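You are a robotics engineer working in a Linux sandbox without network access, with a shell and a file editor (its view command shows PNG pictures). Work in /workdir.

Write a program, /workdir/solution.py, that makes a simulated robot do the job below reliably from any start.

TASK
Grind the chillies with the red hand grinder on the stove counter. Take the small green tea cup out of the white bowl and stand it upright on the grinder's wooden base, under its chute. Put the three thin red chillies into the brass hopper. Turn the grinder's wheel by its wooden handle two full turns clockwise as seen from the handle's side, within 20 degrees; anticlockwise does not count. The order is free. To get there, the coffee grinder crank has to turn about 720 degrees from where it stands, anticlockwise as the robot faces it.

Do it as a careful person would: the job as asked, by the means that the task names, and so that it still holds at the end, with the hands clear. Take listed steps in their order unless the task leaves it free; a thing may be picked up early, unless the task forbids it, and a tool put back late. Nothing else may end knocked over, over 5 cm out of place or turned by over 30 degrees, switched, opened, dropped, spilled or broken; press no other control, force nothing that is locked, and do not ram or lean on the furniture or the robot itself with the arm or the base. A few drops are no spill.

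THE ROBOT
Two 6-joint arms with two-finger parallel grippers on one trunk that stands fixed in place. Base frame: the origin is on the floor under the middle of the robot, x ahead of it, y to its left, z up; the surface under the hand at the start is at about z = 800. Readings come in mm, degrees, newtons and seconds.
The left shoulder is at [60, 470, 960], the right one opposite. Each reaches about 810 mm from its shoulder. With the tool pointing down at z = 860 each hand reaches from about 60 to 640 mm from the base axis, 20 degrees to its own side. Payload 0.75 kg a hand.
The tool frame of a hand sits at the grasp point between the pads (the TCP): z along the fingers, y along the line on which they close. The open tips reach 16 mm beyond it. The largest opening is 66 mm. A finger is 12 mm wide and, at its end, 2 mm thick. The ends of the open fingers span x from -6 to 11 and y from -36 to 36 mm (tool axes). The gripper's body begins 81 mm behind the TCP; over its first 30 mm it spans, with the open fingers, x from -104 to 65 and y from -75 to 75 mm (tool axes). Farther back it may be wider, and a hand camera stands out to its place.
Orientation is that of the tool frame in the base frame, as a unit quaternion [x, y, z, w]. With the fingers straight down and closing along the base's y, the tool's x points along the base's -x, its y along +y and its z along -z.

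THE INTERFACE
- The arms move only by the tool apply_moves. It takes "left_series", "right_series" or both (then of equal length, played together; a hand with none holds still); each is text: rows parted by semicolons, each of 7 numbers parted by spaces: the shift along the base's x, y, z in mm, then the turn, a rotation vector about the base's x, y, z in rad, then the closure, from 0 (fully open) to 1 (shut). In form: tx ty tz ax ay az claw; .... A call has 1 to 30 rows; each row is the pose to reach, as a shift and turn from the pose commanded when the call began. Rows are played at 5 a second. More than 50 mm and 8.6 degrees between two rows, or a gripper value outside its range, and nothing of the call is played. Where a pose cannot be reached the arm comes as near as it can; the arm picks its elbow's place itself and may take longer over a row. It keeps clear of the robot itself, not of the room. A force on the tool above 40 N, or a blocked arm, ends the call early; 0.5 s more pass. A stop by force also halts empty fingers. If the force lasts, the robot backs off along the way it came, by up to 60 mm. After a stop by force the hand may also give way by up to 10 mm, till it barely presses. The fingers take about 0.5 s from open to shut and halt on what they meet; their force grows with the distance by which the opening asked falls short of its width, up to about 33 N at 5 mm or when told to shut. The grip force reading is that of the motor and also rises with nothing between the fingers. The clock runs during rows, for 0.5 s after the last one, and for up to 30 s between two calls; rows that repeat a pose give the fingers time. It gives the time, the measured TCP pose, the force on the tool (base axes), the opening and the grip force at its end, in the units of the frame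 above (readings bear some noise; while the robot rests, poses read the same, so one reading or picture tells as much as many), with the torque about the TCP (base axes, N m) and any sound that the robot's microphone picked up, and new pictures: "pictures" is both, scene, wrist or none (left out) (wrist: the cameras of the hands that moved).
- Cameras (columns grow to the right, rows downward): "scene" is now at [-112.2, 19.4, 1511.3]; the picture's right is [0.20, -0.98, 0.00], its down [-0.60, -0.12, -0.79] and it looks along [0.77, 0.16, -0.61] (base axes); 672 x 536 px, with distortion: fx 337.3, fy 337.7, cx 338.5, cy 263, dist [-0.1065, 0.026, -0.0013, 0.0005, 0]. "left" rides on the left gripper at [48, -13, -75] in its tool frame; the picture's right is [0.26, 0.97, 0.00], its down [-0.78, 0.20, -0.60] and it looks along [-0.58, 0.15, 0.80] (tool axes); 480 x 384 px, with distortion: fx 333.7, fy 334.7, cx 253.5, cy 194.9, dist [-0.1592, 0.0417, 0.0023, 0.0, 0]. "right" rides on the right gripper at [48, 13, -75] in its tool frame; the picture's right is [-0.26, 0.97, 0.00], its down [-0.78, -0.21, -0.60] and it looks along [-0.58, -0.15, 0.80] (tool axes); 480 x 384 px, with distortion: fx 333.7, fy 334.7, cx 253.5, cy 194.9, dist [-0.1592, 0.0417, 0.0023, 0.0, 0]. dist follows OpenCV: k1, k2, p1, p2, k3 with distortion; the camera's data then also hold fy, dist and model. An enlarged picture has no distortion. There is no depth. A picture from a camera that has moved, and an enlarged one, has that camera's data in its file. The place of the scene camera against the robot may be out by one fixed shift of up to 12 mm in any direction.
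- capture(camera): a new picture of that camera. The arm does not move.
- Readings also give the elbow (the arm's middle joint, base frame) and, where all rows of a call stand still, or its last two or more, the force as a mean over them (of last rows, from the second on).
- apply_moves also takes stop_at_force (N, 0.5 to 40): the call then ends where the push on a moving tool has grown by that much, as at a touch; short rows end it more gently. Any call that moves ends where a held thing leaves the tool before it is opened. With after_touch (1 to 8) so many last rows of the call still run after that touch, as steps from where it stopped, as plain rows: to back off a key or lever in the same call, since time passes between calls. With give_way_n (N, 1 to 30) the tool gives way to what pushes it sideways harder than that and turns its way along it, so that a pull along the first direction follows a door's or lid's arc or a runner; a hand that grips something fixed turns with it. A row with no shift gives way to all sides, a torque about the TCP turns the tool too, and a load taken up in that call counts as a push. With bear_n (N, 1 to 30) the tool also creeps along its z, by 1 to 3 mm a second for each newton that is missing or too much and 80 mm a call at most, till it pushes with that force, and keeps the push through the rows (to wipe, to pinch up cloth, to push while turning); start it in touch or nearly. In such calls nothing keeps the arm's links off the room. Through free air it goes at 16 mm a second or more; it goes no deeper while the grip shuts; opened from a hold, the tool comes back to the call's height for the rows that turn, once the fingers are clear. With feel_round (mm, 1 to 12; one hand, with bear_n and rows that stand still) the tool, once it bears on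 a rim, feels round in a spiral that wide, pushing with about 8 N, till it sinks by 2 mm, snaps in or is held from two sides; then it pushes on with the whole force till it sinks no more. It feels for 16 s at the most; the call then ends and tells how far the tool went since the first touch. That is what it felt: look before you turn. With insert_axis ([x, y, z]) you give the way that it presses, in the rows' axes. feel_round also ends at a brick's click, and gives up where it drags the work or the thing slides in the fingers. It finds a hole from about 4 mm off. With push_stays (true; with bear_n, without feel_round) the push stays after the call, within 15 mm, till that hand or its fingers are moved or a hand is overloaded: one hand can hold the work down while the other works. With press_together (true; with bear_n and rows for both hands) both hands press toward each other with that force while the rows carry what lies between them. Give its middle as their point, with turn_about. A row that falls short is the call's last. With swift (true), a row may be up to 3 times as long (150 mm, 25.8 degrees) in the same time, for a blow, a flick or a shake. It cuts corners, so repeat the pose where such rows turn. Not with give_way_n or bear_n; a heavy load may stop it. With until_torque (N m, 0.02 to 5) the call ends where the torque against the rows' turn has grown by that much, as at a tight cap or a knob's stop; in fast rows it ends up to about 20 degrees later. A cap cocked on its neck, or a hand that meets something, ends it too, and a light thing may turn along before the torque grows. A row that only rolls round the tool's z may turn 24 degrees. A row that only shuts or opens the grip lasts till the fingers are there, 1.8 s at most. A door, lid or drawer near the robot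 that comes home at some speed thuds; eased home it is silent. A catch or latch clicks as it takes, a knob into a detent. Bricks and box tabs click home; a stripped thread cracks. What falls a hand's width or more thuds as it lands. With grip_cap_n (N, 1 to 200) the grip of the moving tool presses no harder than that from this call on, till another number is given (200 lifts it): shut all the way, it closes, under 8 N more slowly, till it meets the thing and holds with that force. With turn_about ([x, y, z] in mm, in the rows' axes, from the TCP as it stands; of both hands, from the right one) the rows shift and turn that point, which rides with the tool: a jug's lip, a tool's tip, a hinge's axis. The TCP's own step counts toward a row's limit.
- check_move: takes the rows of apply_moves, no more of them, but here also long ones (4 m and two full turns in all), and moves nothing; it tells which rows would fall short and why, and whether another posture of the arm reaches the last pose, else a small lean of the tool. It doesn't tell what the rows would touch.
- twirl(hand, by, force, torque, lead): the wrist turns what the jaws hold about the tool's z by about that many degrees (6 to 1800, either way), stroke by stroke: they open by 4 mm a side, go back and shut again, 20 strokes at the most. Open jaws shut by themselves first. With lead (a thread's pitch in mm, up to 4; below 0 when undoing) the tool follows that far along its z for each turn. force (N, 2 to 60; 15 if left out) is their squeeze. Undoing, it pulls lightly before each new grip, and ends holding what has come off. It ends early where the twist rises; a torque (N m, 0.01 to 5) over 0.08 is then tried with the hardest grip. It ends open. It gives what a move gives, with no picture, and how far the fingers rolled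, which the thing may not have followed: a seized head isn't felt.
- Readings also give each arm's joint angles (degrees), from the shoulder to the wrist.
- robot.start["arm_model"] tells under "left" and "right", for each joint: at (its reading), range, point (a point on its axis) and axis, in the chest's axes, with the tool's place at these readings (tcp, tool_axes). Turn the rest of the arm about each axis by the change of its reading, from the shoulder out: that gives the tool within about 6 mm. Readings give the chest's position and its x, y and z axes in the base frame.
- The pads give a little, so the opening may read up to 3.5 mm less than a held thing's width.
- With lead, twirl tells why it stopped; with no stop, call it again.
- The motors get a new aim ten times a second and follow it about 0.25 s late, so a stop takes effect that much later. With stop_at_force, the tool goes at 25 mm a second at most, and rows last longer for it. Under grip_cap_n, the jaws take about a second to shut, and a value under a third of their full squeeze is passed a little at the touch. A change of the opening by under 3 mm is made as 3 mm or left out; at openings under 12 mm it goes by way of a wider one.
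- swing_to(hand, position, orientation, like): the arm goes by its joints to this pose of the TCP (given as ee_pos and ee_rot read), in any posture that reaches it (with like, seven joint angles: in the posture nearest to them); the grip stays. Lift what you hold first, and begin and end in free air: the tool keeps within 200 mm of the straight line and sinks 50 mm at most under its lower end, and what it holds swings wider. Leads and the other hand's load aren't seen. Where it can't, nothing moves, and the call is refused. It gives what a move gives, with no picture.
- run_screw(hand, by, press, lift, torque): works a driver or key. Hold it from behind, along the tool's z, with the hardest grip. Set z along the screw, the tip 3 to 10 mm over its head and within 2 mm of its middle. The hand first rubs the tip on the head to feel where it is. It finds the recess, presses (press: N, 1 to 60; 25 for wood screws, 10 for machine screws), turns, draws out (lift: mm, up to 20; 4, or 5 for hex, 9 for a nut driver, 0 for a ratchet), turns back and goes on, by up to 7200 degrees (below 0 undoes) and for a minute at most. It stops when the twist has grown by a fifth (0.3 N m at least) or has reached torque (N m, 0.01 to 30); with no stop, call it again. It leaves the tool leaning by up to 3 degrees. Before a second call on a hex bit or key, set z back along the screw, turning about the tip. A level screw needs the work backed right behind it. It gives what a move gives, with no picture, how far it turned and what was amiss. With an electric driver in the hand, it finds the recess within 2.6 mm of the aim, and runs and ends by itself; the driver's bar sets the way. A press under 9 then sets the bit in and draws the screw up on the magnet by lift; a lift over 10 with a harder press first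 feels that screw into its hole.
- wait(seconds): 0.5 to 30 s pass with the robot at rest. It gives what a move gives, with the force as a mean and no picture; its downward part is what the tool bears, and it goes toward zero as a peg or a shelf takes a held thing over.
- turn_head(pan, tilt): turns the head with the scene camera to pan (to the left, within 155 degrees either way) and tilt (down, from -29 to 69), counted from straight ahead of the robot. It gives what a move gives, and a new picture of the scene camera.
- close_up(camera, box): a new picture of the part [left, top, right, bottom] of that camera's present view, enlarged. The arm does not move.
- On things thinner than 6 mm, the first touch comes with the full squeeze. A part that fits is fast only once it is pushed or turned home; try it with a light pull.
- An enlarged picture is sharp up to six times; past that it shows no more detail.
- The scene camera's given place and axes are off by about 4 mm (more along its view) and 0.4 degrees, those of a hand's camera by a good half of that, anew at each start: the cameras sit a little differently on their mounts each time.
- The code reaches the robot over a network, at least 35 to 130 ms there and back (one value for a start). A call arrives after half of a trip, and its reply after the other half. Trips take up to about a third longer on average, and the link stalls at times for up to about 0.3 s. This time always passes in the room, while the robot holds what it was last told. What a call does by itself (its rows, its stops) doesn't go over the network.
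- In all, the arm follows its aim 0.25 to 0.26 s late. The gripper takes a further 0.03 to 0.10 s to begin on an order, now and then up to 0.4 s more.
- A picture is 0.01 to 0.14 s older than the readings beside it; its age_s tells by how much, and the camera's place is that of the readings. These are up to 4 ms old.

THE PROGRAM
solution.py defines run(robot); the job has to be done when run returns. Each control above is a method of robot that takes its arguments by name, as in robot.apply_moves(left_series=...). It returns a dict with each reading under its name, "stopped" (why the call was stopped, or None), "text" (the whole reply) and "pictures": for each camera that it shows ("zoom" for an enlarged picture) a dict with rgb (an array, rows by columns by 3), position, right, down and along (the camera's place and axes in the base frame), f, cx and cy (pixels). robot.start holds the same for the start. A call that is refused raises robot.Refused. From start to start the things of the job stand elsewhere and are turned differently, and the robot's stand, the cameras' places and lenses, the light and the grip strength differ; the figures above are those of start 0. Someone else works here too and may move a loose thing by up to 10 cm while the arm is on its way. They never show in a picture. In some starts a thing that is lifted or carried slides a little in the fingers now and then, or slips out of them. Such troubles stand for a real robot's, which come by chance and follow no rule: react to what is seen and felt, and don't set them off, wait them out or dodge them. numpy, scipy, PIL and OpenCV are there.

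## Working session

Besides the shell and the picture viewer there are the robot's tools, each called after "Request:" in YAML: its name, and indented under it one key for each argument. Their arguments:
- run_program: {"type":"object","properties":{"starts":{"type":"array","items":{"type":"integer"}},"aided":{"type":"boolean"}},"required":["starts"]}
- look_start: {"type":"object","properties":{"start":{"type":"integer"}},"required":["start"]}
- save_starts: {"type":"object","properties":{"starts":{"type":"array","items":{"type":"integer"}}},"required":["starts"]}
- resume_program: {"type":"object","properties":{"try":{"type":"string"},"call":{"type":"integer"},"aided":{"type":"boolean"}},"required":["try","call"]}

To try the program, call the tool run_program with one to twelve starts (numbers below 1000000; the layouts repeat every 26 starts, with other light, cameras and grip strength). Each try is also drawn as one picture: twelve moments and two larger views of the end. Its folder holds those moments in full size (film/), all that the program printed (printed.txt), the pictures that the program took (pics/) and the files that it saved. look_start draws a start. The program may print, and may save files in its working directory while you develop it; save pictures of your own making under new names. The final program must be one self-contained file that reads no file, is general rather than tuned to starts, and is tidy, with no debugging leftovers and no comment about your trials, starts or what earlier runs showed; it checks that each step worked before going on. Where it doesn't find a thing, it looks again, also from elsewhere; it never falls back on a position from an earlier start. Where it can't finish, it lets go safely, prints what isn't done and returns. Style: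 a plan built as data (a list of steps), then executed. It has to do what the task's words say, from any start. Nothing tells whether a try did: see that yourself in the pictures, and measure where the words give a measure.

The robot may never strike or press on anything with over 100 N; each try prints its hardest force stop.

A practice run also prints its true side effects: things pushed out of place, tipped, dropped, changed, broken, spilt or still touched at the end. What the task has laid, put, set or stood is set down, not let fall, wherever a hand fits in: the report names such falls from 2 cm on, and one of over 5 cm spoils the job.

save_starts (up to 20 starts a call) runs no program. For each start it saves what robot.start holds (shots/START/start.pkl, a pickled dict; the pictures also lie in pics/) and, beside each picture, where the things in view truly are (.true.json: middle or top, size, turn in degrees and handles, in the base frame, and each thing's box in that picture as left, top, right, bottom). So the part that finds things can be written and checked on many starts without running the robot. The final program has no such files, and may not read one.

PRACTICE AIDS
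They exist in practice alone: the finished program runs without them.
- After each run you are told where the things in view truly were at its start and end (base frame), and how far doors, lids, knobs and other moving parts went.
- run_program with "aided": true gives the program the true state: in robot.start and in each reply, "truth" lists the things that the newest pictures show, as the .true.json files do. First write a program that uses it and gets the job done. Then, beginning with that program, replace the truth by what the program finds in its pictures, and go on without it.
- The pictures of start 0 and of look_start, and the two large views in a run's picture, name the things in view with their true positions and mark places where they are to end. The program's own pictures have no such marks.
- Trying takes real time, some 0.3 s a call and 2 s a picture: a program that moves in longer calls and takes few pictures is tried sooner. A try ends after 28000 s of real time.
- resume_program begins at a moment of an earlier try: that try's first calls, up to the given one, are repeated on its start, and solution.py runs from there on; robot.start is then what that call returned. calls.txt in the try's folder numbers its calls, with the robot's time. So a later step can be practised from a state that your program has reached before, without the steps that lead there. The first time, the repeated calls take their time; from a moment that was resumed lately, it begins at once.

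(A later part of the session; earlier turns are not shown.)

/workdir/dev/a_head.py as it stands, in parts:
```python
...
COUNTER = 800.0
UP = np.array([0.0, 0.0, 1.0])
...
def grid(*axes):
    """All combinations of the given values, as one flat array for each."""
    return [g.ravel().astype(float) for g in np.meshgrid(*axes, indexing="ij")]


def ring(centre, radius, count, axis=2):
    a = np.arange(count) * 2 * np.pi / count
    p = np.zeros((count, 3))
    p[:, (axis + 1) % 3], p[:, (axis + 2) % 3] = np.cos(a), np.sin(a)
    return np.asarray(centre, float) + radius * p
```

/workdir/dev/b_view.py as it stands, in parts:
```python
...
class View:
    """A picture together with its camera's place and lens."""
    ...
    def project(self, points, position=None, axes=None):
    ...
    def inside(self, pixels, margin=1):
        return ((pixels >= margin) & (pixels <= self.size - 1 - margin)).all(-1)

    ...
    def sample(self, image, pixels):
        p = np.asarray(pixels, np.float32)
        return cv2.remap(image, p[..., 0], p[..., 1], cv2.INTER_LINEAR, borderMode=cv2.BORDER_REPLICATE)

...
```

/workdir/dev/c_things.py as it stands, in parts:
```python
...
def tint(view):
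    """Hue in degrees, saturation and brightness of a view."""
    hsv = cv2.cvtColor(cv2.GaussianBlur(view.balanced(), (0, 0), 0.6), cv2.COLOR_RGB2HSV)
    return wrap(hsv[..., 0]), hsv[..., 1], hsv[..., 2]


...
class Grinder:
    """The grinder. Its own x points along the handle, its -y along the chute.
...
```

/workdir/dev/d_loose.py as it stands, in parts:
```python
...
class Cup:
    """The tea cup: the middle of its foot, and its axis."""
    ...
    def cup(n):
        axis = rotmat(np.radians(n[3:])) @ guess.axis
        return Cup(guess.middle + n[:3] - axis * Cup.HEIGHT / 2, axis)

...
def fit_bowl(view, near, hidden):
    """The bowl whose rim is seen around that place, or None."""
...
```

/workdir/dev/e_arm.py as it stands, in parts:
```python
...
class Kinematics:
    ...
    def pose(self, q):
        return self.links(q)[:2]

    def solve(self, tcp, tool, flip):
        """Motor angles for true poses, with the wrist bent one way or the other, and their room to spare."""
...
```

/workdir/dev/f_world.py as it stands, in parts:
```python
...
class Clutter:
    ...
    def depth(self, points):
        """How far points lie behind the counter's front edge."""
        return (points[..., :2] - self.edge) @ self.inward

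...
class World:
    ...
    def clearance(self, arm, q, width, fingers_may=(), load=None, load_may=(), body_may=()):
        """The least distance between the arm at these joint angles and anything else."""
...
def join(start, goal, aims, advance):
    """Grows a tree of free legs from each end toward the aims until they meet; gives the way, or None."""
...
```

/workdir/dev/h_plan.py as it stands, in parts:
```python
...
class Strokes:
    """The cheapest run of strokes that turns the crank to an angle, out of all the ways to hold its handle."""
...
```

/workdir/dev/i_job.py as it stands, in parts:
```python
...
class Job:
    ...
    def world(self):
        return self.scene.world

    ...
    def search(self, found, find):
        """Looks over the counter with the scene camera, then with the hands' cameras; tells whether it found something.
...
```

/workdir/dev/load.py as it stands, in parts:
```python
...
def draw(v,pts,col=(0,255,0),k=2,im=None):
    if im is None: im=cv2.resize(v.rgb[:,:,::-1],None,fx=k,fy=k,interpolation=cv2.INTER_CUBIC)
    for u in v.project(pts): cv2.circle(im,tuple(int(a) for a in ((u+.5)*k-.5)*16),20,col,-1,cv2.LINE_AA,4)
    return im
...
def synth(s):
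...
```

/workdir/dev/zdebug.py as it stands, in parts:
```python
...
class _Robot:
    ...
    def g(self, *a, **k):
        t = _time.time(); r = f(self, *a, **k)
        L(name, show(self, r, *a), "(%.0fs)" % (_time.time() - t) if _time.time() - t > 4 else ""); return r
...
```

```bash
cd /workdir; grep -a -n "" runs/014_start9/log.txt | grep -a -v "look \|route" | cut -c1-190 | sed 's/  */ /g' | sed -n 1,110p; cat runs/014_start9/printed.txt | head -20; ls runs/014_start9
```

```text
1: 10 1 find_cup True [ 735.6 -186.3 814. ] (9s)
2: 10 1 find_chillies ['[636.5 196.9] -3 True', '[ 560.7 -291.1] -73 True', '[ 586.3 -361.2] -128 True'] 
3: 10 1 survey [486.5 -59.8 800. ] -180.1 angle 0.5386642515659332 lift -14.5 jars [[781, 108, 1027], [882, -659, 1045], [777, -590, 1045]] bowl [ 731.9 -184. 800. ] (25s)
10: 19 28 prepare right 16.2 way [-40, 0, 0, 32] z [ 39 50 -76] at [ 580 -368 813] onward None (61s)
12: 23 37 fit_near 0.68 [486.7 -59.8 800. ] -180.0 
14: 25 39 grip ('right', (np.float64(32.0),), 32.0) 
15: 26 41 settle at [ 572.2 -379.1 830.7] off [-0.5 0.4 -0. ] f [-14.9 -0.9 4.8] 
16: 27 42 settle at [ 581. -368. 811.9] off [-0.4 -0.6 0. ] f [-15.2 -1.2 5.3] 
17: 29 47 grip ('right', (0, 10), 5.4) (9s)
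19: 31 57 FORCE right [-19.0, -15.7, -14.1]
20: 32 57 fit_near 0.69 [486.7 -59.7 800. ] -180.0 
22: 34 60 settle at [ 488.2 -86.9 1073.9] off [-0.6 -0.1 0.9] f [3.2 1.8 6.8] 
23: 36 63 settle at [ 492.7 -79.1 1040.3] off [-0.5 -2.1 3.1] f [ 2.2 -1.8 18.3] 
24: 37 64 grip ('right', (20,), 20.2) 
25: 38 67 FORCE right [-21.2, -15.2, -15.4]
33: 46 90 prepare left 18.4 way [30, 180, -18, 32] z [ 49 -3 -86] at [610 198 815] onward None (63s)
35: 48 98 fit_near 0.69 [486.7 -59.7 800. ] -180.0 
37: 50 100 grip ('left', (np.float64(32.0),), 32.0) 
38: 51 102 settle at [599.8 199.4 834.2] off [-0.3 -0.5 2. ] f [ 3.3 -1.3 6.3] 
39: 53 105 settle at [610.8 198.7 813.2] off [ 0.9 -1. 3.7] f [-21.1 9.3 9.8] 
40: 55 109 grip ('left', (0, 10), 7.7) (9s)
42: 57 118 FORCE left [-14.4, 22.7, -11.2]
43: 58 118 fit_near 0.69 [486.7 -59.7 800. ] -180.0 
45: 60 121 FORCE left [-15.8, 22.4, -6.5]
46: 60 121 settle at [ 483.5 -87.3 1101.7] off [-0.3 1. 1.2] f [-15.8 22.4 -6.5] 
47: 61 123 settle at [ 495.5 -97.3 1074.7] off [-0.7 0.2 2.7] f [-12.6 17.9 -2.9] 
48: 62 124 grip ('left', (20,), 19.7) 
49: 63 126 FORCE left [18.0, -25.3, 7.2]
50: 63 126 prepare right 4.9 way [10, 180, -18, 32] z [ 4 -16 -98] at [ 554 -269 816] onward None (6s)
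52: 65 139 grip ('right', (66.0,), 66.0) 
54: 67 144 fit_near 0.71 [486.7 -59.7 800. ] -180.1 
56: 69 146 grip ('right', (np.float64(32.0),), 32.0) (4s)
57: 70 148 settle at [ 553.3 -265.2 838.2] off [ 0.1 -0. 0.3] f [3.2 0.8 6.1] 
58: 71 150 settle at [ 554.4 -268.8 814.6] off [-0.8 -0.2 0.1] f [-14.9 -5.8 4.8] 
59: 73 154 grip ('right', (0, 10), 7.8) (7s)
61: 75 164 FORCE right [-17.4, -16.8, -15.8]
62: 76 164 fit_near 0.70 [486.7 -59.7 800. ] -180.0 
64: 78 167 settle at [ 484.7 -91.3 1090.4] off [-1.1 0.3 0.9] f [4. 2.9 7.7] 
65: 79 170 settle at [ 491.6 -85.5 1056.8] off [-0.9 -0.9 -0.6] f [-11.1 -8.5 -3.6] 
66: 80 171 grip ('right', (20,), 19.9) 
67: 81 174 FORCE right [-17.6, -17.3, -15.3]
68: 81 174 prepare right 32.0 way [52, 0, 39] z [ 77 15 -61] at [ 731 -187 859] onward [456.5 120.2 800. ] (32s)
69: 82 194 grip ('right', (66.0,), 66.0) (41s)
71: 84 198 fit_near 0.69 [486.7 -59.8 800. ] -180.1 
73: 85 198 find_cup True [ 733.9 -186.6 814. ] 
74: 87 202 settle at [ 713. -190.8 872.8] off [ 0.6 -0.2 -0.5] f [-14.1 -9.1 6. ] 
76: 88 202 find_cup True [ 733.4 -184.1 814. ] 
77: 89 204 FORCE right [-26.2, -13.6, 4.6]
78: 93 209 settle at [ 729.5 -184.9 859.3] off [-0. 1.3 3. ] f [4.9 1.7 9.7] (17s)
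79: 94 210 grip ('right', (0, 18), 55.9) (5s)
81: 99 230 fit_near 0.68 [487.8 -60.1 800. ] -179.9 
83:101 233 FORCE right [-14.5, -31.6, 2.9]
84:101 233 settle at [452.8 118.9 859.3] off [-0.8 -0.3 -0.7] f [-14.5 -31.6 2.9] 
85:103 236 grip ('right', (66.0,), 65.8) 
86:104 240 FORCE right [9.5, 26.8, -5.7]
88:105 240 find_cup True [458.8 119.8 800. ] 
89:105 240 prepare left 2.0 way [46, 0, 39] z [-42 -58 -69] at [460 122 845] onward None 
91:108 253 grip ('left', (66.0,), 65.5) (5s)
93:110 258 fit_near 0.71 [486.7 -59.7 800. ] -180.0 
95:111 258 find_cup True [458.5 119.6 800. ] 
96:112 262 settle at [469.8 135. 860.9] off [-0.3 0.3 0.4] f [ 4.2 -0.3 5.2] 
98:113 262 find_cup False [458.5 119.6 800. ] 
99:113 262 TROUBLE the cup is no longer there < take_cup < stand_cup < carry_out < run < run < <module>
101:115 268 fit_near 0.72 [486.7 -59.7 800. ] -180.0 
102:122 268 find_cup True [448. 202.5 814. ] 
103:122 268 prepare left 6.5 way [37, 0, 43] z [-42 -42 -79] at [449 204 864] onward None 
105:124 277 fit_near 0.71 [486.7 -59.7 800. ] -180.0 
107:126 277 find_cup True [467.8 222.8 814. ] (4s)
108:126 277 TROUBLE the cup has been moved < take_cup < stand_cup < carry_out < run < run < <module>
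109:126 277 prepare left 6.1 way [40, 0, 43] z [ 41 49 -76] at [466 220 863] onward None 
111:129 289 fit_near 0.71 [486.7 -59.7 800. ] -180.0 
113:130 289 find_cup False [467.8 222.8 814. ] 
114:131 293 settle at [457.1 209.9 880.8] off [-0.4 0.2 0.2] f [ 1.4 -2.9 6.5] 
116:132 293 find_cup False [467.8 222.8 814. ] 
117:133 295 settle at [466.1 220.8 864. ] off [-0.8 -0.3 0.3] f [ 0.8 -2.8 6. ] 
118:134 299 grip ('left', (0, 18), 0.0) (13s)
119:134 299 TROUBLE the fingers did not close on the cup < take_cup < stand_cup < carry_out < run < run < <module>
120:136 300 grip ('left', (32,), 32.0) 
121:137 302 prepare left 5.7 way [40, 0, 43] z [ 41 49 -76] at [466 220 863] onward None 
122:138 305 grip ('left', (66.0,), 66.0) (10s)
124:140 306 fit_near 0.71 [486.7 -59.8 800. ] -180.1 
126:141 306 find_cup False [467.8 222.8 814. ] 
127:142 310 settle at [457.1 209.9 880.8] off [-0.1 -0.1 0.1] f [ 1.5 -3. 5.2] 
129:144 310 find_cup True [465. 186.8 814. ] 
130:144 310 TROUBLE the cup has been moved < take_cup < stand_cup < carry_out < run < run < <module>
131:145 314 prepare left 5.7 way [40, 0, 43] z [ 49 40 -76] at [463 185 863] onward None 
133:147 317 fit_near 0.71 [486.8 -59.7 800. ] -180.0 
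135:148 317 find_cup False [465. 186.8 814. ] 
136:150 322 settle at [452.1 176.2 880.8] off [ 0.7 -0.3 0.4] f [-10.2 14.3 0.4] 
138:151 322 find_cup False [465. 186.8 814. ] 
139:152 324 settle at [463. 185.2 864. ] off [-0.7 -0.6 0.2] f [ 0.6 -2.6 5.5] 
140:153 328 grip ('left', (0, 18), 0.0) (12s)
141:153 328 TROUBLE the fingers did not close on the cup < take_cup < stand_cup < carry_out < run < run < <module>
142:155 330 grip ('left', (32,), 32.0) 
143:156 331 prepare left 5.7 way [40, 0, 43] z [ 49 40 -76] at [463 185 863] onward None 
144:157 334 grip ('left', (66.0,), 66.0) (9s)
146:159 336 fit_near 0.71 [486.7 -59.7 800. ] -180.0 
148:160 336 find_cup False [465. 186.8 814. ] 
149:161 340 settle at [452.1 176.2 880.8] off [-0.4 0. -0.1] f [ 1.6 -3.5 6.4] 
151:162 340 find_cup False [465. 186.8 814. ] 
152:163 342 settle at [463. 185.2 864. ] off [-0.8 0. 0.4] f [-0.1 -2.9 6.2] 
153:164 346 grip ('left', (0, 18), 1.9) (10s)
154:164 346 TROUBLE the fingers did not close on the cup < take_cup < stand_cup < carry_out < run < run < <module>
155:166 348 grip ('left', (32,), 32.0) 
156:167 350 prepare left 5.7 way [40, 0, 43] z [ 49 40 -76] at [463 185 863] onward None 
157:168 353 grip ('left', (66.0,), 66.0) (9s)
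159:170 354 fit_near 0.70 [486.7 -59.7 800. ] -180.0 
161:171 354 find_cup False [465. 186.8 814. ] 
162:172 358 settle at [452.1 176.2 880.8] off [-0.4 0.1 0.2] f [ 1. -3.8 5.6] 
164:173 358 find_cup False [465. 186.8 814. ] 
While trying to stand the cup under the chute: the cup is no longer there.
While trying to stand the cup under the chute: the cup has been moved.
While trying to stand the cup under the chute: the fingers did not close on the cup.
While trying to stand the cup under the chute: the cup has been moved.
While trying to stand the cup under the chute: the fingers did not close on the cup.
While trying to stand the cup under the chute: the fingers did not close on the cup.
While trying to stand the cup under the chute: the fingers did not close on the cup.
While trying to stand the cup under the chute: the fingers did not close on the cup.
While trying to stand the cup under the chute: the fingers did not close on the cup.
While trying to stand the cup under the chute: the fingers did not close on the cup.
While trying to stand the cup under the chute: the fingers did not close on the cup.
While trying to stand the cup under the chute: the fingers did not close on the cup.
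While trying to stand the cup under the chute: the cup is no longer there.
While trying to stand the cup under the chute: the cup has been moved.
While trying to stand the cup under the chute: the cup has been moved.
While trying to stand the cup under the chute: the fingers did not close on the cup.
While trying to stand the cup under the chute: the fingers did not close on the cup.
While trying to stand the cup under the chute: the fingers did not close on the cup.
While trying to stand the cup under the chute: the fingers did not close on the cup.
While trying to stand the cup under the chute: the fingers did not close on the cup.
calls.txt
data.pkl
film
film.png
log.txt
pics
printed.txt
solution.py
```

```bash
cd /workdir; ls runs/014_start9/pics | grep png | head -70 | tr '\n' ' '; cat sheet.py; sed -n 105,135p runs/014_start9/calls.txt | cut -c1-120
```

```text
000_left.png 000_right.png 000_scene.png 001_scene.png 002_scene.png 003_zoom.png 004_zoom.png 005_zoom.png 006_zoom.png 007_zoom.png 008_zoom.png 009_zoom.png 010_zoom.png 015_right.png 018_right.png 023_right.png 028_zoom.png 029_right.png 040_zoom.png 041_right.png 054_left.png 056_left.png 059_left.png 062_zoom.png 063_left.png 075_zoom.png 076_left.png 086_zoom.png 087_right.png 098_zoom.png 099_right.png 108_zoom.png 109_right.png 112_right.png 125_zoom.png 126_right.png 132_right.png 138_zoom.png 139_left.png 141_left.png 144_zoom.png 145_zoom.png 146_zoom.png 147_zoom.png 148_zoom.png 149_zoom.png 150_zoom.png 151_zoom.png 153_zoom.png 154_left.png 155_zoom.png 159_zoom.png 160_left.png 162_left.png 171_zoom.png 172_left.png 174_left.png 175_zoom.png 178_zoom.png 179_left.png 183_left.png 191_zoom.png 192_left.png 195_left.png 203_zoom.png 204_left.png 207_left.png 215_zoom.png 216_left.png 221_left.png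 import sys,cv2,numpy as np,glob
ims=[]
for a in sys.argv[1:]:
    run,ns=a.split(':')
    for n in ns.split(','):
        f=sorted(glob.glob('/workdir/runs/*%s/pics/%03d_*.png'%(run,int(n))))[-1];im=cv2.resize(cv2.imread(f),(360,288),interpolation=cv2.INTER_AREA)
        cv2.putText(im,n,(4,18),0,.6,(0,255,0),2);ims.append(im)
c=min(len(ims),4 if len(ims)>6 or len(ims)==4 else 3)
while len(ims)%c: ims.append(0*ims[0])
cv2.imwrite('/workdir/m0.png',np.vstack([np.hstack(ims[i:i+c]) for i in range(0,len(ims),c)]))
105 240.2 s capture
106 250.3 s apply_moves
107 251.7 s apply_moves
108 253.1 s apply_moves
109 258.2 s apply_moves
110 258.3 s close_up
111 258.6 s capture
112 261.8 s apply_moves
113 261.9 s capture
114 267.6 s apply_moves
115 267.7 s close_up
116 268.1 s close_up
117 268.2 s close_up
118 268.3 s close_up
119 268.4 s close_up
120 268.6 s close_up
121 268.7 s close_up
122 269.4 s close_up
123 277.1 s apply_moves
124 277.2 s close_up
125 277.6 s capture
126 278.5 s close_up
127 288.0 s apply_moves
128 289.2 s apply_moves
129 289.3 s close_up
130 289.7 s capture
131 292.9 s apply_moves
132 293.0 s capture
133 295.1 s apply_moves
134 298.7 s apply_moves
135 299.5 s swing_to
```

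```bash
cd /workdir; python3 sheet.py 014_start9:126,132,138,139,141,144,145,154,155,160,162,172
```

```text
(no output)
```

View /workdir/m0.png

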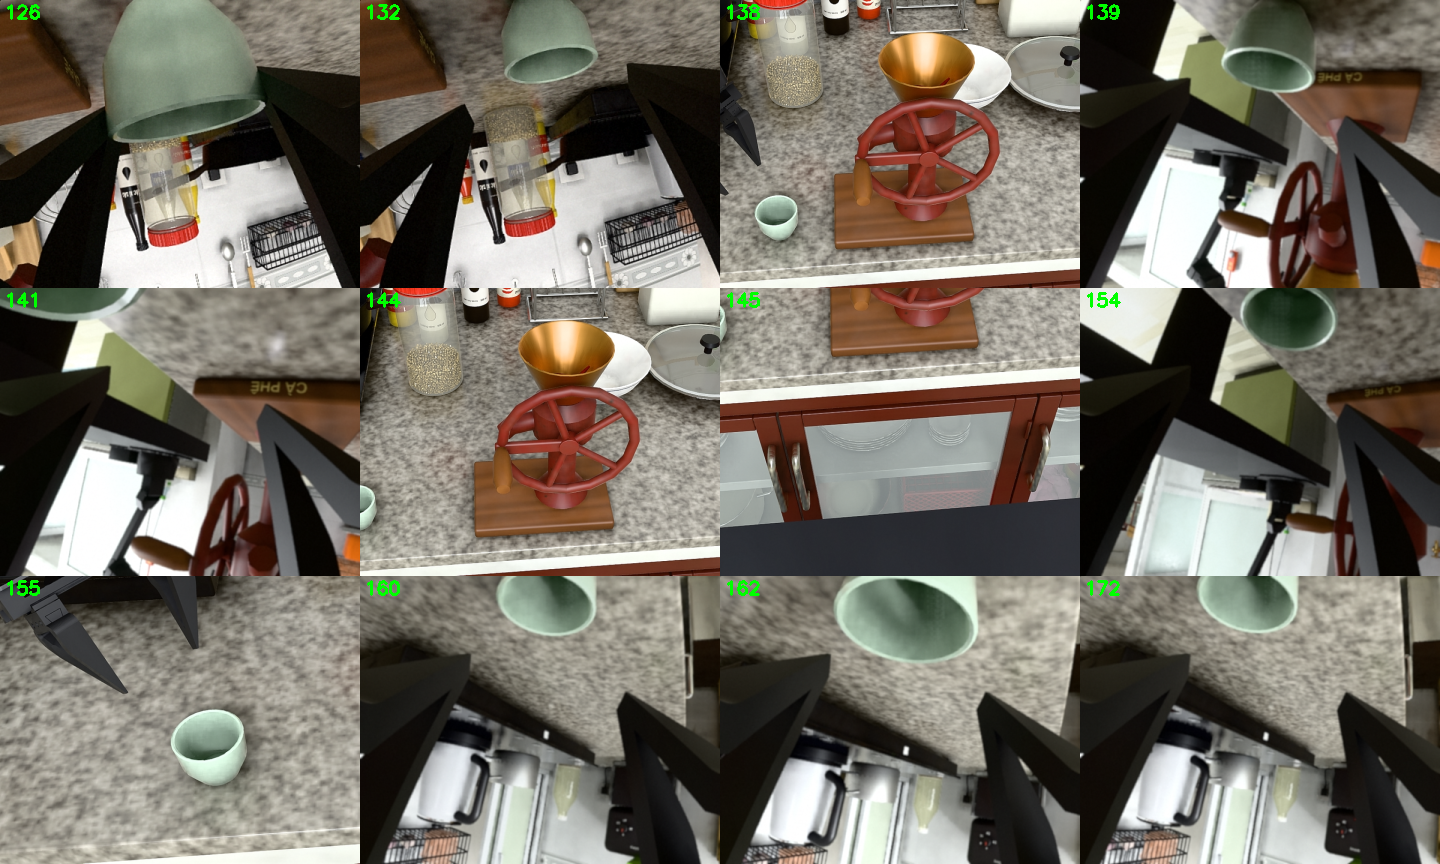

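```bash
cd /workdir; cat t20.py dev/load.py; cat dev/b_view.py
```

```text
exec(open('dev/load.py').read())
def pic(f):
    d=json.load(open(f[:-4]+'.json'));d['rgb']=cv2.imread(f)[...,::-1];return d
class R:
    def __init__(s,run):
        s.start=pickle.load(open(run+'/data.pkl','rb'))['start'];s.f=sorted(glob.glob(run+'/pics/*scene.png')+glob.glob(run+'/pics/*zoom.png'))[1:]
    def nxt(s,**k):
        p=pic(s.f.pop(0));return {'pictures':{'scene':p,'zoom':p}}
    turn_head=capture=close_up=nxt
for run in sys.argv[1:]:
    j=Job(R('runs/'+run));t=time.time();j.survey();w=j.world
    print(run,time.time()-t,w.grinder.angle,np.int32(w.jars).tolist(),w.cup and w.cup.foot,w.bowl and w.bowl.centre,[(c.middle,c.whole) for c in w.chillies])
    im=cv2.resize(j.scene.counter.rgb,(310,310),interpolation=cv2.INTER_AREA)[...,::-1].copy();h=w.clutter.height
    im[...,2]=np.where(h>0,np.minimum(h*1.0+60,255),im[...,2]);im[...,1]=np.where(h>240,0,im[...,1])
    for p in w.jars: cv2.circle(im,tuple(np.int32((p[:2]-w.clutter.corner)/4)),12,(0,255,0))
    globals().setdefault('ims',[]).append(im.transpose(1,0,2)[::-1,::-1])
cv2.imwrite('m0.png',np.hstack(ims))
import sys,time,pickle,json,glob,os
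for _f in sorted(glob.glob('/workdir/dev/[a-z]_*.py')): exec(compile(open(_f).read(),_f,'exec'))
np.set_printoptions(precision=1,suppress=True,linewidth=200)
def shot(s):
    d=pickle.load(open(f'/workdir/shots/{s}/start.pkl','rb'))
    return d,json.load(open(f'/workdir/shots/{s}/pics/000_scene.true.json'))['things']
def draw(v,pts,col=(0,255,0),k=2,im=None):
    if im is None: im=cv2.resize(v.rgb[:,:,::-1],None,fx=k,fy=k,interpolation=cv2.INTER_CUBIC)
    for u in v.project(pts): cv2.circle(im,tuple(int(a) for a in ((u+.5)*k-.5)*16),20,col,-1,cv2.LINE_AA,4)
    return im
class FA(Arm):
    def __init__(s,h,st,q=None):
        Kinematics.__init__(s,h,st);s.q=np.delete(np.array(st[h+'_joint angles']),2) if q is None else q;s.width=66
def synth(s):
    st,T=shot(s);tg=[x for x in T if x['name']=='coffee grinder'][0]
    cup=np.array([x for x in T if x['name']=='tea cup'][0]['centre'][:2]+[800.]) if s!=20 else np.array([286,1035,800.])
    A=turn(2,90 if s==20 else 0);g=Grinder(*tg['centre'][:2],tg["yaw"],0.0)
    C=Clutter.__new__(Clutter);C.corner=np.round(g.origin[:2])-620;C.inward=A[:2,0];C.edge=(cup+A@[-357,0,0])[:2]
    p=(level_grid(C.corner+2,(310,310),4)-cup)@A
    C.build(((p[...,0]>-75)&(p[...,1]>405))|(norm(p[...,:2]-(30,-200))<114),p[...,0]>9e9)
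    arms=[FA('right',st),FA('left',st,np.array([0,-19.3,90.8,0,108.9,0]))]
    W=World(g,C,arms);W.bowl=Bowl(cup);W.cup=Cup(cup+14*UP);W.jars=[cup+A@[55,294,227],cup+A@[25,-399,245]]
    W.chillies=[Chilli(x['centre'],turn(2,x['yaw'])[:,0]) for x in T if x['name']=='chilli']
    return W

# ---------------------------------------------------------------- cameras

class View:
    """A picture together with its camera's place and lens."""

    def __init__(self, picture, arm=None):
        self.arm = arm
        self.rgb = np.ascontiguousarray(picture["rgb"])
        self.position = np.array(picture["position"], float)
        self.axes = Rotation.from_matrix(
            np.array([picture[k] for k in ("right", "down", "along")])).as_matrix()
        self.focal = np.array([picture["f"], picture.get("fy", picture["f"])])
        self.centre = np.array([picture["cx"], picture["cy"]])
        self.dist = np.array(picture.get("dist", np.zeros(5)), float)
        self.size = np.array(self.rgb.shape[1::-1])

    def project(self, points, position=None, axes=None):
        position = self.position if position is None else position
        d = (points - position) @ (self.axes if axes is None else axes).T
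        depth = np.maximum(d[..., 2], 1e-3)
        x, y = d[..., 0] / depth, d[..., 1] / depth
        k1, k2, p1, p2, k3 = self.dist
        r = np.minimum(x * x + y * y, 2.2)
        g = 1 + r * (k1 + r * (k2 + r * k3))
        xy = np.clip(x * y, -2, 2)
        u = x * g + 2 * p1 * xy + p2 * (r + 2 * np.minimum(x * x, r))
        v = y * g + 2 * p2 * xy + p1 * (r + 2 * np.minimum(y * y, r))
        return np.clip(np.stack([u, v], -1) * self.focal + self.centre, -9e3, 9e3)

    def inside(self, pixels, margin=1):
        return ((pixels >= margin) & (pixels <= self.size - 1 - margin)).all(-1)

    def rays(self, pixels):
        flat = (np.asarray(pixels, float).reshape(-1, 1, 2) - self.centre) / self.focal
        xy = cv2.undistortPointsIter(flat, np.eye(3), self.dist, None, None, (3, 20, 1e-7))
        xy = xy.reshape(np.shape(pixels))
        return np.concatenate([xy, np.ones_like(xy[..., :1])], -1) @ self.axes

    def on_level(self, pixels, height):
        """Where the rays of these pixels meet the level plane at that height."""
        r = self.rays(pixels)
        return self.position + r * ((height - self.position[2]) / np.minimum(r[..., 2:], -1e-3))

    def sample(self, image, pixels):
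        p = np.asarray(pixels, np.float32)
        return cv2.remap(image, p[..., 0], p[..., 1], cv2.INTER_LINEAR, borderMode=cv2.BORDER_REPLICATE)

    def balanced(self):
        """The picture with its colour cast removed and the grey counter scaled to 1."""
        rgb = self.rgb.astype(np.float32) + 2
        soft = cv2.GaussianBlur(rgb, (0, 0), 2)[::4, ::4].reshape(-1, 3)
        soft = soft[(soft.min(1) > 45) & (soft.max(1) < 245) & (soft.max(1) < 1.5 * soft.min(1))]
        return rgb / (np.median(soft, axis=0) if len(soft) > 200 else np.float32(140))


def grain(rgb):
    """The stone's speckle: brightness without shading and without sensor noise."""
    g = np.log(cv2.cvtColor(rgb, cv2.COLOR_RGB2GRAY).astype(np.float32) + 10)
    return cv2.GaussianBlur(g, (0, 0), 1.0) - cv2.GaussianBlur(g, (0, 0), 5.0)


def level_grid(corner, shape, step=1.0):
    x, y = np.meshgrid(np.arange(shape[1]) * step + corner[0], np.arange(shape[0]) * step + corner[1])
    return np.stack([x, y, np.full_like(x, COUNTER)], -1)


class CounterMap:
    """The counter's top seen from above, one pixel a millimetre.

    Its speckle tells where a hand's camera truly is."""

    HALF = 16

    def __init__(self, centre, reach=620):
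        self.corner = np.round(centre[:2]) - reach
        self.rgb = np.zeros((2 * reach, 2 * reach, 3), np.uint8)
        self.known = np.zeros(self.rgb.shape[:2], bool)
        self.grain = None

    def add(self, view):
        pixels = view.project(level_grid(self.corner, self.known.shape))
        rgb = view.sample(view.rgb, pixels)
        fresh = view.inside(pixels, 2) & (~self.known | (self.rgb.max(-1) < 60))
        self.rgb[fresh] = rgb[fresh]
        self.known |= fresh
        self.grain = grain(self.rgb)

    def matches(self, view, search):
        """Pairs of a pixel of the view and the spot of the counter that it shows."""
        half, height = self.HALF, view.position[2] - COUNTER
        reach = int(np.clip(3.2 * height, 150, 420))
        low = np.clip((view.position[:2] - self.corner - reach).astype(int), 0, None)
        high = np.minimum(low + 2 * reach, self.known.shape[::-1])
        if (high - low).min() < 4 * half or height < 20:
            return np.zeros((0, 2)), np.zeros((0, 3))
        spots = level_grid(self.corner + low, (high - low)[::-1])
        pixels = view.project(spots)
        rgb = view.sample(cv2.GaussianBlur(view.rgb, (0, 0), 0.7), pixels)
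        bare = view.inside(pixels) & (rgb.min(-1) > 0.5 * rgb.max(-1)) & (rgb.max(-1) > 42)
        bare &= norm(spots - view.position) < 3.6 * height
        whole = cv2.erode(bare.astype(np.uint8), np.ones((2 * half + 3,) * 2, np.uint8), borderValue=0)
        stride = max(6, int(np.sqrt(whole.sum() / 220)))
        seen, found = grain(rgb), []
        for row, col in np.argwhere(whole[::stride, ::stride]) * stride:
            c, r = low + (col, row) - half - search
            span = 2 * (half + search) + 1
            area = self.grain[max(r, 0):r + span, max(c, 0):c + span]
            if area.shape != (span, span) or not self.known[r + span // 2, c + span // 2]:
                continue
            patch = seen[row - half:row + half + 1, col - half:col + half + 1]
            score = cv2.matchTemplate(area, patch, cv2.TM_CCOEFF_NORMED)
            _, best, _, (i, j) = cv2.minMaxLoc(score)
            if best > 0.55 and 0 < i < 2 * search and 0 < j < 2 * search:
                shift = [i + peak(score[j, i - 1:i + 2]) - search, j + peak(score[j - 1:j + 2, i]) - search, 0]
                found.append([*pixels[row, col], *(spots[row, col] + shift)])
        found = np.array(found).reshape(-1, 5)
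        return found[:, :2], found[:, 2:]

    def locate(self, view, search=45):
        """Moves the view to where the speckle says it is; gives the covariance, or None."""
        first, covariance = (view.position, view.axes), None
        for window in (search, 10, 4):
            pixels, spots = self.matches(view, window)
            if len(spots) >= 14:
                _, good = cv2.findHomography(view.on_level(pixels, COUNTER)[:, :2], spots[:, :2], cv2.RANSAC, 2.5)
                good = np.zeros(len(spots), bool) if good is None else good.ravel() > 0
                pixels, spots = pixels[good], spots[good]
            if len(spots) < 14:
                view.position, view.axes = first
                return None

            def moved(x):
                return view.position + x[:3], view.axes @ rotmat(np.radians(x[3:])).T

            def misfit(x):
                return np.r_[(view.project(spots, *moved(x)) - pixels).ravel(), x / 30]

            fit = least_squares(misfit, np.zeros(6), loss="soft_l1")
            view.position, view.axes = moved(fit.x)
            covariance = np.linalg.inv(fit.jac.T @ fit.jac) * max(4.0, len(spots) / 12)
        return covariance


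def peak(three):
    """How far a parabola's top lies from the middle of three samples."""
    bend = three[0] - 2 * three[1] + three[2]
    return 0.5 * (three[0] - three[2]) / bend if bend < 0 else 0.0
```

```bash
cd /workdir; cat > t21.py <<'E'
exec(open('dev/load.py').read())
def pic(f):
    d=json.load(open(f[:-4]+'.json'));d['rgb']=cv2.imread(f)[...,::-1];return d
run='runs/014_start9'
D=pickle.load(open(run+'/data.pkl','rb'))
for n in (151,155):
    v=View(pic(glob.glob(run+'/pics/%03d_*.png'%n)[0]));v.position=v.position+D['lift']*UP
    near=np.array([462,222,845.])
    print(n,v.project(near))
    b=fit_bowl(v,near,np.zeros(v.rgb.shape[:2],np.uint8));print(b and b.centre)
    cv2.imwrite('m%d.png'%(n==155),v.rgb[...,::-1])
E
python3 t21.py; python3 -c "
import cv2,numpy as np
cv2.imwrite('/workdir/m0.png',np.hstack([cv2.resize(cv2.imread('/workdir/m%d.png'%i),(500,400)) for i in (0,1)]))"
```

```text
151 [314.6 269.4]
None
155 [353.2 299.7]
None
```

View /workdir/m0.png

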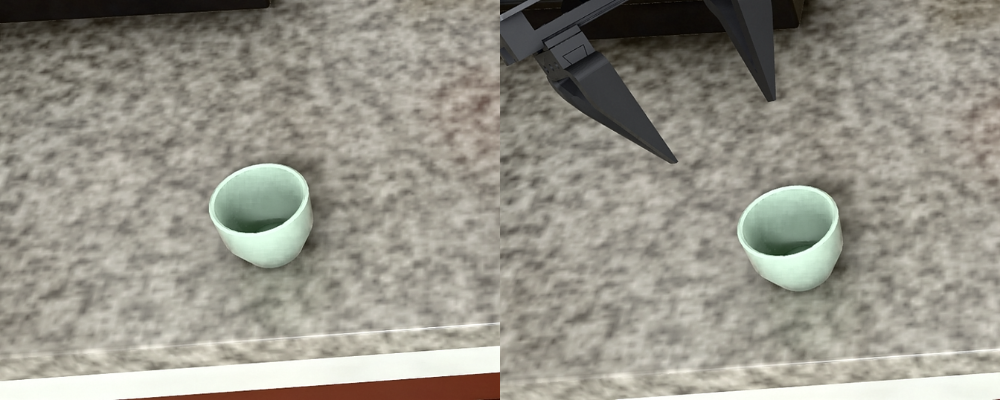

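```bash
cd /workdir; cat > t21.py <<'E'
exec(open('dev/load.py').read())
def pic(f):
    d=json.load(open(f[:-4]+'.json'));d['rgb']=cv2.imread(f)[...,::-1];return d
run='runs/014_start9'
D=pickle.load(open(run+'/data.pkl','rb'))
for n in range(145,152):
  v=View(pic(glob.glob(run+'/pics/%03d_*.png'%n)[0]));v.position=v.position+D['lift']*UP
  for near in ([448,202,859.],[445,205,859.],[450,210,859.]):
    b=fit_bowl(v,np.array(near),np.zeros(v.rgb.shape[:2],np.uint8));print(n,v.project(np.array(near)),b and b.centre)
E
python3 t21.py
```

```text
145 [-33.4  56.9] [452.4 200.7 800. ]
145 [-38.3  60.4] [444.8 204.7 800. ]
145 [-44.6  55.4] None
146 [-36.3 528.5] [458.  205.5 800. ]
146 [-41.3 532.1] [436. 192. 800.]
146 [-47.7 527. ] [435.1 202.6 800. ]
147 [589.3  60.1] [451.4 198.5 800. ]
147 [584.8  63.4] [441.4 200.9 800. ]
147 [579.   58.8] [454.5 216.4 800. ]
148 [588.9 517.4] [451.2 199.6 800. ]
148 [584.3 520.7] [441.  200.9 800. ]
148 [578.4 516. ] [443.3 198.4 800. ]
149 [-599.3   60. ] None
149 [-603.8   63.2] None
149 [-609.7   58.6] None
150 [-604.5  517.8] None
150 [-609.1  521.1] None
150 [-615.   516.4] None
151 [348.4 269.5] None
151 [340.6 275. ] None
151 [330.7 267.2] None
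```

```bash
cd /workdir; cat > t21.py <<'E'
exec(open('dev/load.py').read())
import re
def pic(f):
    d=json.load(open(f[:-4]+'.json'));d['rgb']=cv2.imread(f)[...,::-1];return d
ims=[]
def stats(v,c):
    _,sat,val=tint(v);inner=v.project(np.vstack([ring(np.r_[c[:2],COUNTER+60],62,40),ring(np.r_[c[:2],COUNTER+67],74,40)])[None])
    ok=v.inside(inner)
    low=cv2.erode(val,np.ones((5,5),np.uint8));rough=(cv2.dilate(val,np.ones((5,5),np.uint8))-low)/val
    a=[v.sample(np.float32(i),inner)[ok] for i in (val,sat,rough)]
    return ok.sum(),[np.percentile(x,[20,50,80]).round(2).tolist() if len(x) else None for x in a], ((a[0]>1.15)&(a[1]<.14)&(a[2]<.12)).mean().round(2)
for run in sorted(glob.glob('runs/01[34]_*')):
    if not os.path.exists(run+'/data.pkl'): continue
    D=pickle.load(open(run+'/data.pkl','rb'))
    l=os.popen("grep -a -m1 survey %s/log.txt"%run).read()
    m=re.search(r'bowl \[(.*?)\]',l)
    if not m: print(run,l[:150]);continue
    c=np.array(m.group(1).split(),float)
    f=sorted(glob.glob(run+'/pics/01[01]_zoom.png'))[0]
    v=View(pic(f));v.position=v.position+D['lift']*UP
    print(run,f[-12:],stats(v,c));ims.append(cv2.resize(draw(v,ring(c+72*UP,85,30),k=1),(300,240)))
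    if run.endswith('14_start9'):
        for n in (147,151):
            v=View(pic(glob.glob(run+'/pics/%03d_*.png'%n)[0]));v.position=v.position+D['lift']*UP;print('  false',stats(v,np.array([451,200,800.])))
while len(ims)%4: ims.append(0*ims[0])
cv2.imwrite('m0.png',np.vstack([np.hstack(ims[i:i+4]) for i in range(0,len(ims),4)]))
E
python3 t21.py
```

```text
runs/013_start19 010_zoom.png (np.int64(80), [[1.34, 1.7, 1.77], [0.07, 0.09, 0.1], [0.02, 0.02, 0.06]], np.float64(0.84))
runs/013_start20   9     1 survey [127.1 867.1 800. ] 0.1 lift -2.1 jars [array([  -2.3, 1085. ,  800. ])] bowl None (10s)

runs/013_start4 010_zoom.png (np.int64(80), [[1.3, 1.69, 1.8], [0.07, 0.08, 0.1], [0.02, 0.03, 0.07]], np.float64(0.82))
runs/013_start7   9     1 survey [441.  -69.7 800. ] -149.3 lift -3.7 jars [array([701. , 107.2, 800. ])] bowl None (11s)

runs/014_start10 010_zoom.png (np.int64(80), [[1.44, 1.73, 1.82], [0.08, 0.09, 0.11], [0.02, 0.03, 0.08]], np.float64(0.81))
runs/014_start19 010_zoom.png (np.int64(80), [[1.34, 1.73, 1.8], [0.08, 0.09, 0.11], [0.02, 0.02, 0.06]], np.float64(0.85))
runs/014_start20  12    10 survey [126.4 866.2 800. ] -0.0 angle -1.0877027809619904 lift -3.1 jars [[-2, 1081, 1027]] bowl None (14s)

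runs/014_start21 010_zoom.png (np.int64(80), [[1.54, 1.71, 1.79], [0.09, 0.12, 0.16], [0.01, 0.01, 0.08]], np.float64(0.52))
runs/014_start23 010_zoom.png (np.int64(80), [[1.32, 1.88, 2.0], [0.09, 0.11, 0.13], [0.02, 0.03, 0.07]], np.float64(0.75))
runs/014_start7   9     1 survey [440.4 -70.1 800. ] -149.5 angle -0.47025787830352783 lift -3.7 jars [[700, 107, 1027], [785, -654, 1045], [681, -593, 1045]] bowl No
runs/014_start9 010_zoom.png (np.int64(80), [[0.94, 1.49, 1.81], [0.1, 0.17, 0.73], [0.01, 0.03, 0.11]], np.float64(0.4))
  false (np.int64(54), [[0.89, 1.03, 1.12], [0.02, 0.02, 0.03], [0.11, 0.16, 0.22]], np.float64(0.07))
  false (np.int64(80), [[0.89, 1.02, 1.12], [0.01, 0.01, 0.02], [0.08, 0.11, 0.15]], np.float64(0.12))
```

View /workdir/m0.png

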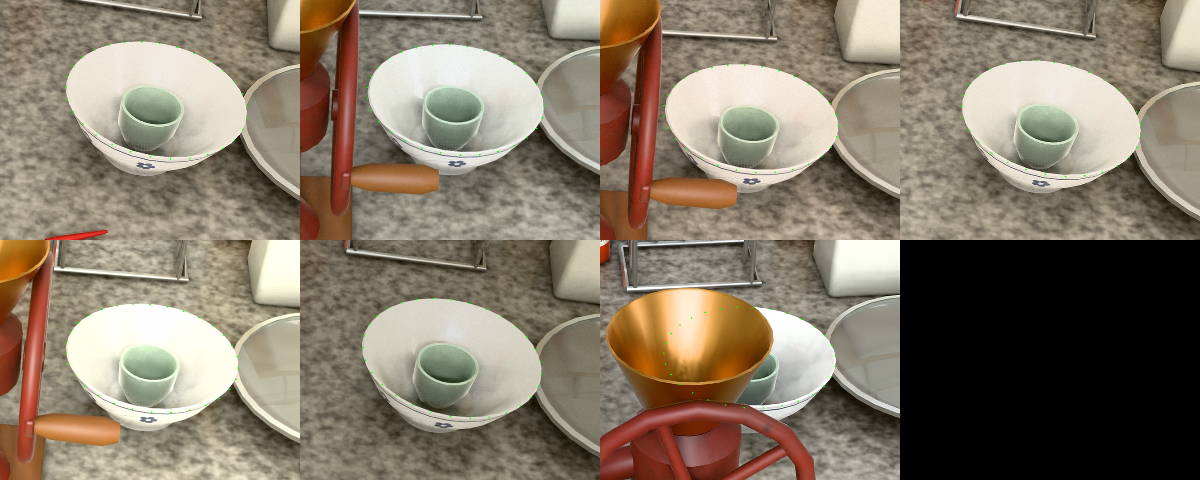

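```bash
cd /workdir; cat > t22.py <<'E'
exec(open('dev/load.py').read())
for s in map(int,sys.argv[1:]):
    W=synth(s);g=W.grinder;print(s,g.origin,g.yaw,'depth',W.clutter.depth(g.origin),'jar',W.jars[0],'cup',W.cup.foot)
    W.cup=Cup(g.world(Grinder.CUP_SPOT))
    S=Strokes.__new__(Strokes);S.grinder=g
    S.skew,S.side,S.along,S.offset=grid(np.arange(-30,91,15),(0,180),(100,112),np.arange(0,360,15))
    ways=np.arange(len(S.skew))
    for arm in W.arms:
        out=[]
        for a in range(0,360,20):
            tcp,tools=S.pose(ways,np.full(len(ways),float(a)))
            best=(-99,0,0)
            for f in (1,-1):
                q,spare=arm.solve(tcp,tools,f);spare=np.minimum(spare,2*(abs(q[:,4])-9))
                gap=W.clearance(arm,q,24.,fingers_may=("handle",),body_may=("handle",))
                m=np.minimum(gap,spare);i=m.argmax()
                if m[i]>best[0]: best=(m[i],gap[i],spare[i])
            out.append('%d:%d/%d'%(a,best[1],best[2]))
        print(' ',arm.hand,' '.join(out))
E
python3 t22.py 0 18 5 6 15 23; python3 -c "
import cv2,numpy as np
cv2.imwrite('/workdir/m0.png',np.hstack([cv2.imread('/workdir/shots/%d/pics/000_scene.png'%i) for i in (0,18)]))"
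```

```text
0 [520. 163. 800.] -2.0 depth 242.0 jar [ 690.  208. 1027.] cup [635. -86. 814.]
  right 0:12/-8 20:2/-13 40:-1/-24 60:-7/-42 80:-10/-63 100:-9/-85 120:0/0 140:0/0 160:0/0 180:0/0 200:0/0 220:0/0 240:0/0 260:-13/-85 280:-13/-62 300:-7/-42 320:-1/-23 340:2/-13
  left 0:-14/-14 20:-8/10 40:-6/2 60:5/0 80:4/10 100:9/13 120:12/15 140:18/16 160:22/30 180:19/26 200:16/15 220:7/14 240:-4/-2 260:-5/10 280:-11/16 300:-14/14 320:-19/-1 340:-17/-11
18 [428.  29. 800.] -23.0 depth 150.0 jar [ 690.  208. 1027.] cup [635. -86. 814.]
  right 0:37/37 20:38/44 40:38/42 60:36/35 80:34/31 100:32/25 120:17/14 140:8/2 160:-3/-2 180:-3/-6 200:-3/-2 220:-1/0 240:-3/6 260:4/8 280:10/19 300:20/25 320:33/29 340:34/35
  left 0:-18/-7 20:-14/-2 40:-10/0 60:-1/-3 80:6/6 100:10/14 120:16/15 140:23/33 160:19/31 180:17/21 200:15/16 220:9/11 240:6/8 260:-3/4 280:-10/1 300:-10/-8 320:-11/-10 340:-14/-10
5 [413.   4. 800.] -30.0 depth 135.0 jar [ 690.  108. 1027.] cup [ 635. -186.  814.]
  right 0:38/38 20:38/47 40:38/45 60:38/45 80:38/39 100:36/36 120:26/25 140:21/14 160:8/14 180:8/16 200:8/13 220:8/9 240:16/10 260:14/15 280:21/20 300:30/33 320:37/36 340:38/42
  left 0:-19/-12 20:-19/-16 40:-13/-9 60:-10/0 80:0/5 100:5/10 120:9/26 140:23/20 160:19/24 180:12/15 200:10/10 220:2/11 240:6/-1 260:-7/-4 280:-11/-4 300:-11/-4 320:-16/-15 340:-20/-19
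6 [437.  -9. 800.] -9.0 depth 109.0 jar [ 740.  158. 1027.] cup [ 685. -136.  814.]
  right 0:34/34 20:35/35 40:36/35 60:34/32 80:27/29 100:17/24 120:1/17 140:-7/-6 160:-12/-11 180:-13/0 200:-13/-5 220:-5/-8 240:-1/4 260:4/4 280:14/10 300:18/20 320:27/25 340:30/30
  left 0:-10/-14 20:-10/-12 40:-10/9 60:1/0 80:7/9 100:16/16 120:24/29 140:32/30 160:32/29 180:28/26 200:24/22 220:19/16 240:14/9 260:7/5 280:1/0 300:-5/-4 320:-11/-6 340:-11/-12
15 [390.  59. 800.] -29.0 depth 112.0 jar [ 690.  208. 1027.] cup [635. -86. 814.]
  right 0:38/44 20:38/45 40:38/42 60:38/42 80:37/38 100:32/33 120:23/26 140:12/12 160:8/13 180:8/9 200:8/9 220:8/10 240:8/14 260:12/11 280:20/25 300:32/30 320:34/35 340:38/40
  left 0:-9/0 20:0/0 40:0/1 60:10/3 80:8/23 100:16/18 120:21/24 140:25/25 160:25/25 180:21/23 200:16/20 220:16/11 240:9/7 260:5/0 280:1/0 300:-4/-2 320:-11/0 340:-11/-4
23 [359. 108. 800.] -12.0 depth 131.0 jar [ 640.  158. 1027.] cup [ 585. -136.  814.]
  right 0:36/35 20:38/37 40:36/37 60:34/33 80:27/29 100:17/23 120:1/15 140:-10/-4 160:-13/-11 180:-13/-10 200:-13/-14 220:-13/-10 240:-1/1 260:4/4 280:13/14 300:19/21 320:27/27 340:30/33
  left 0:8/20 20:11/11 40:13/30 60:24/20 80:30/31 100:34/41 120:38/40 140:38/43 160:38/38 180:34/38 200:27/38 220:19/34 240:19/20 260:19/20 280:8/6 300:8/17 320:8/18 340:8/17
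```

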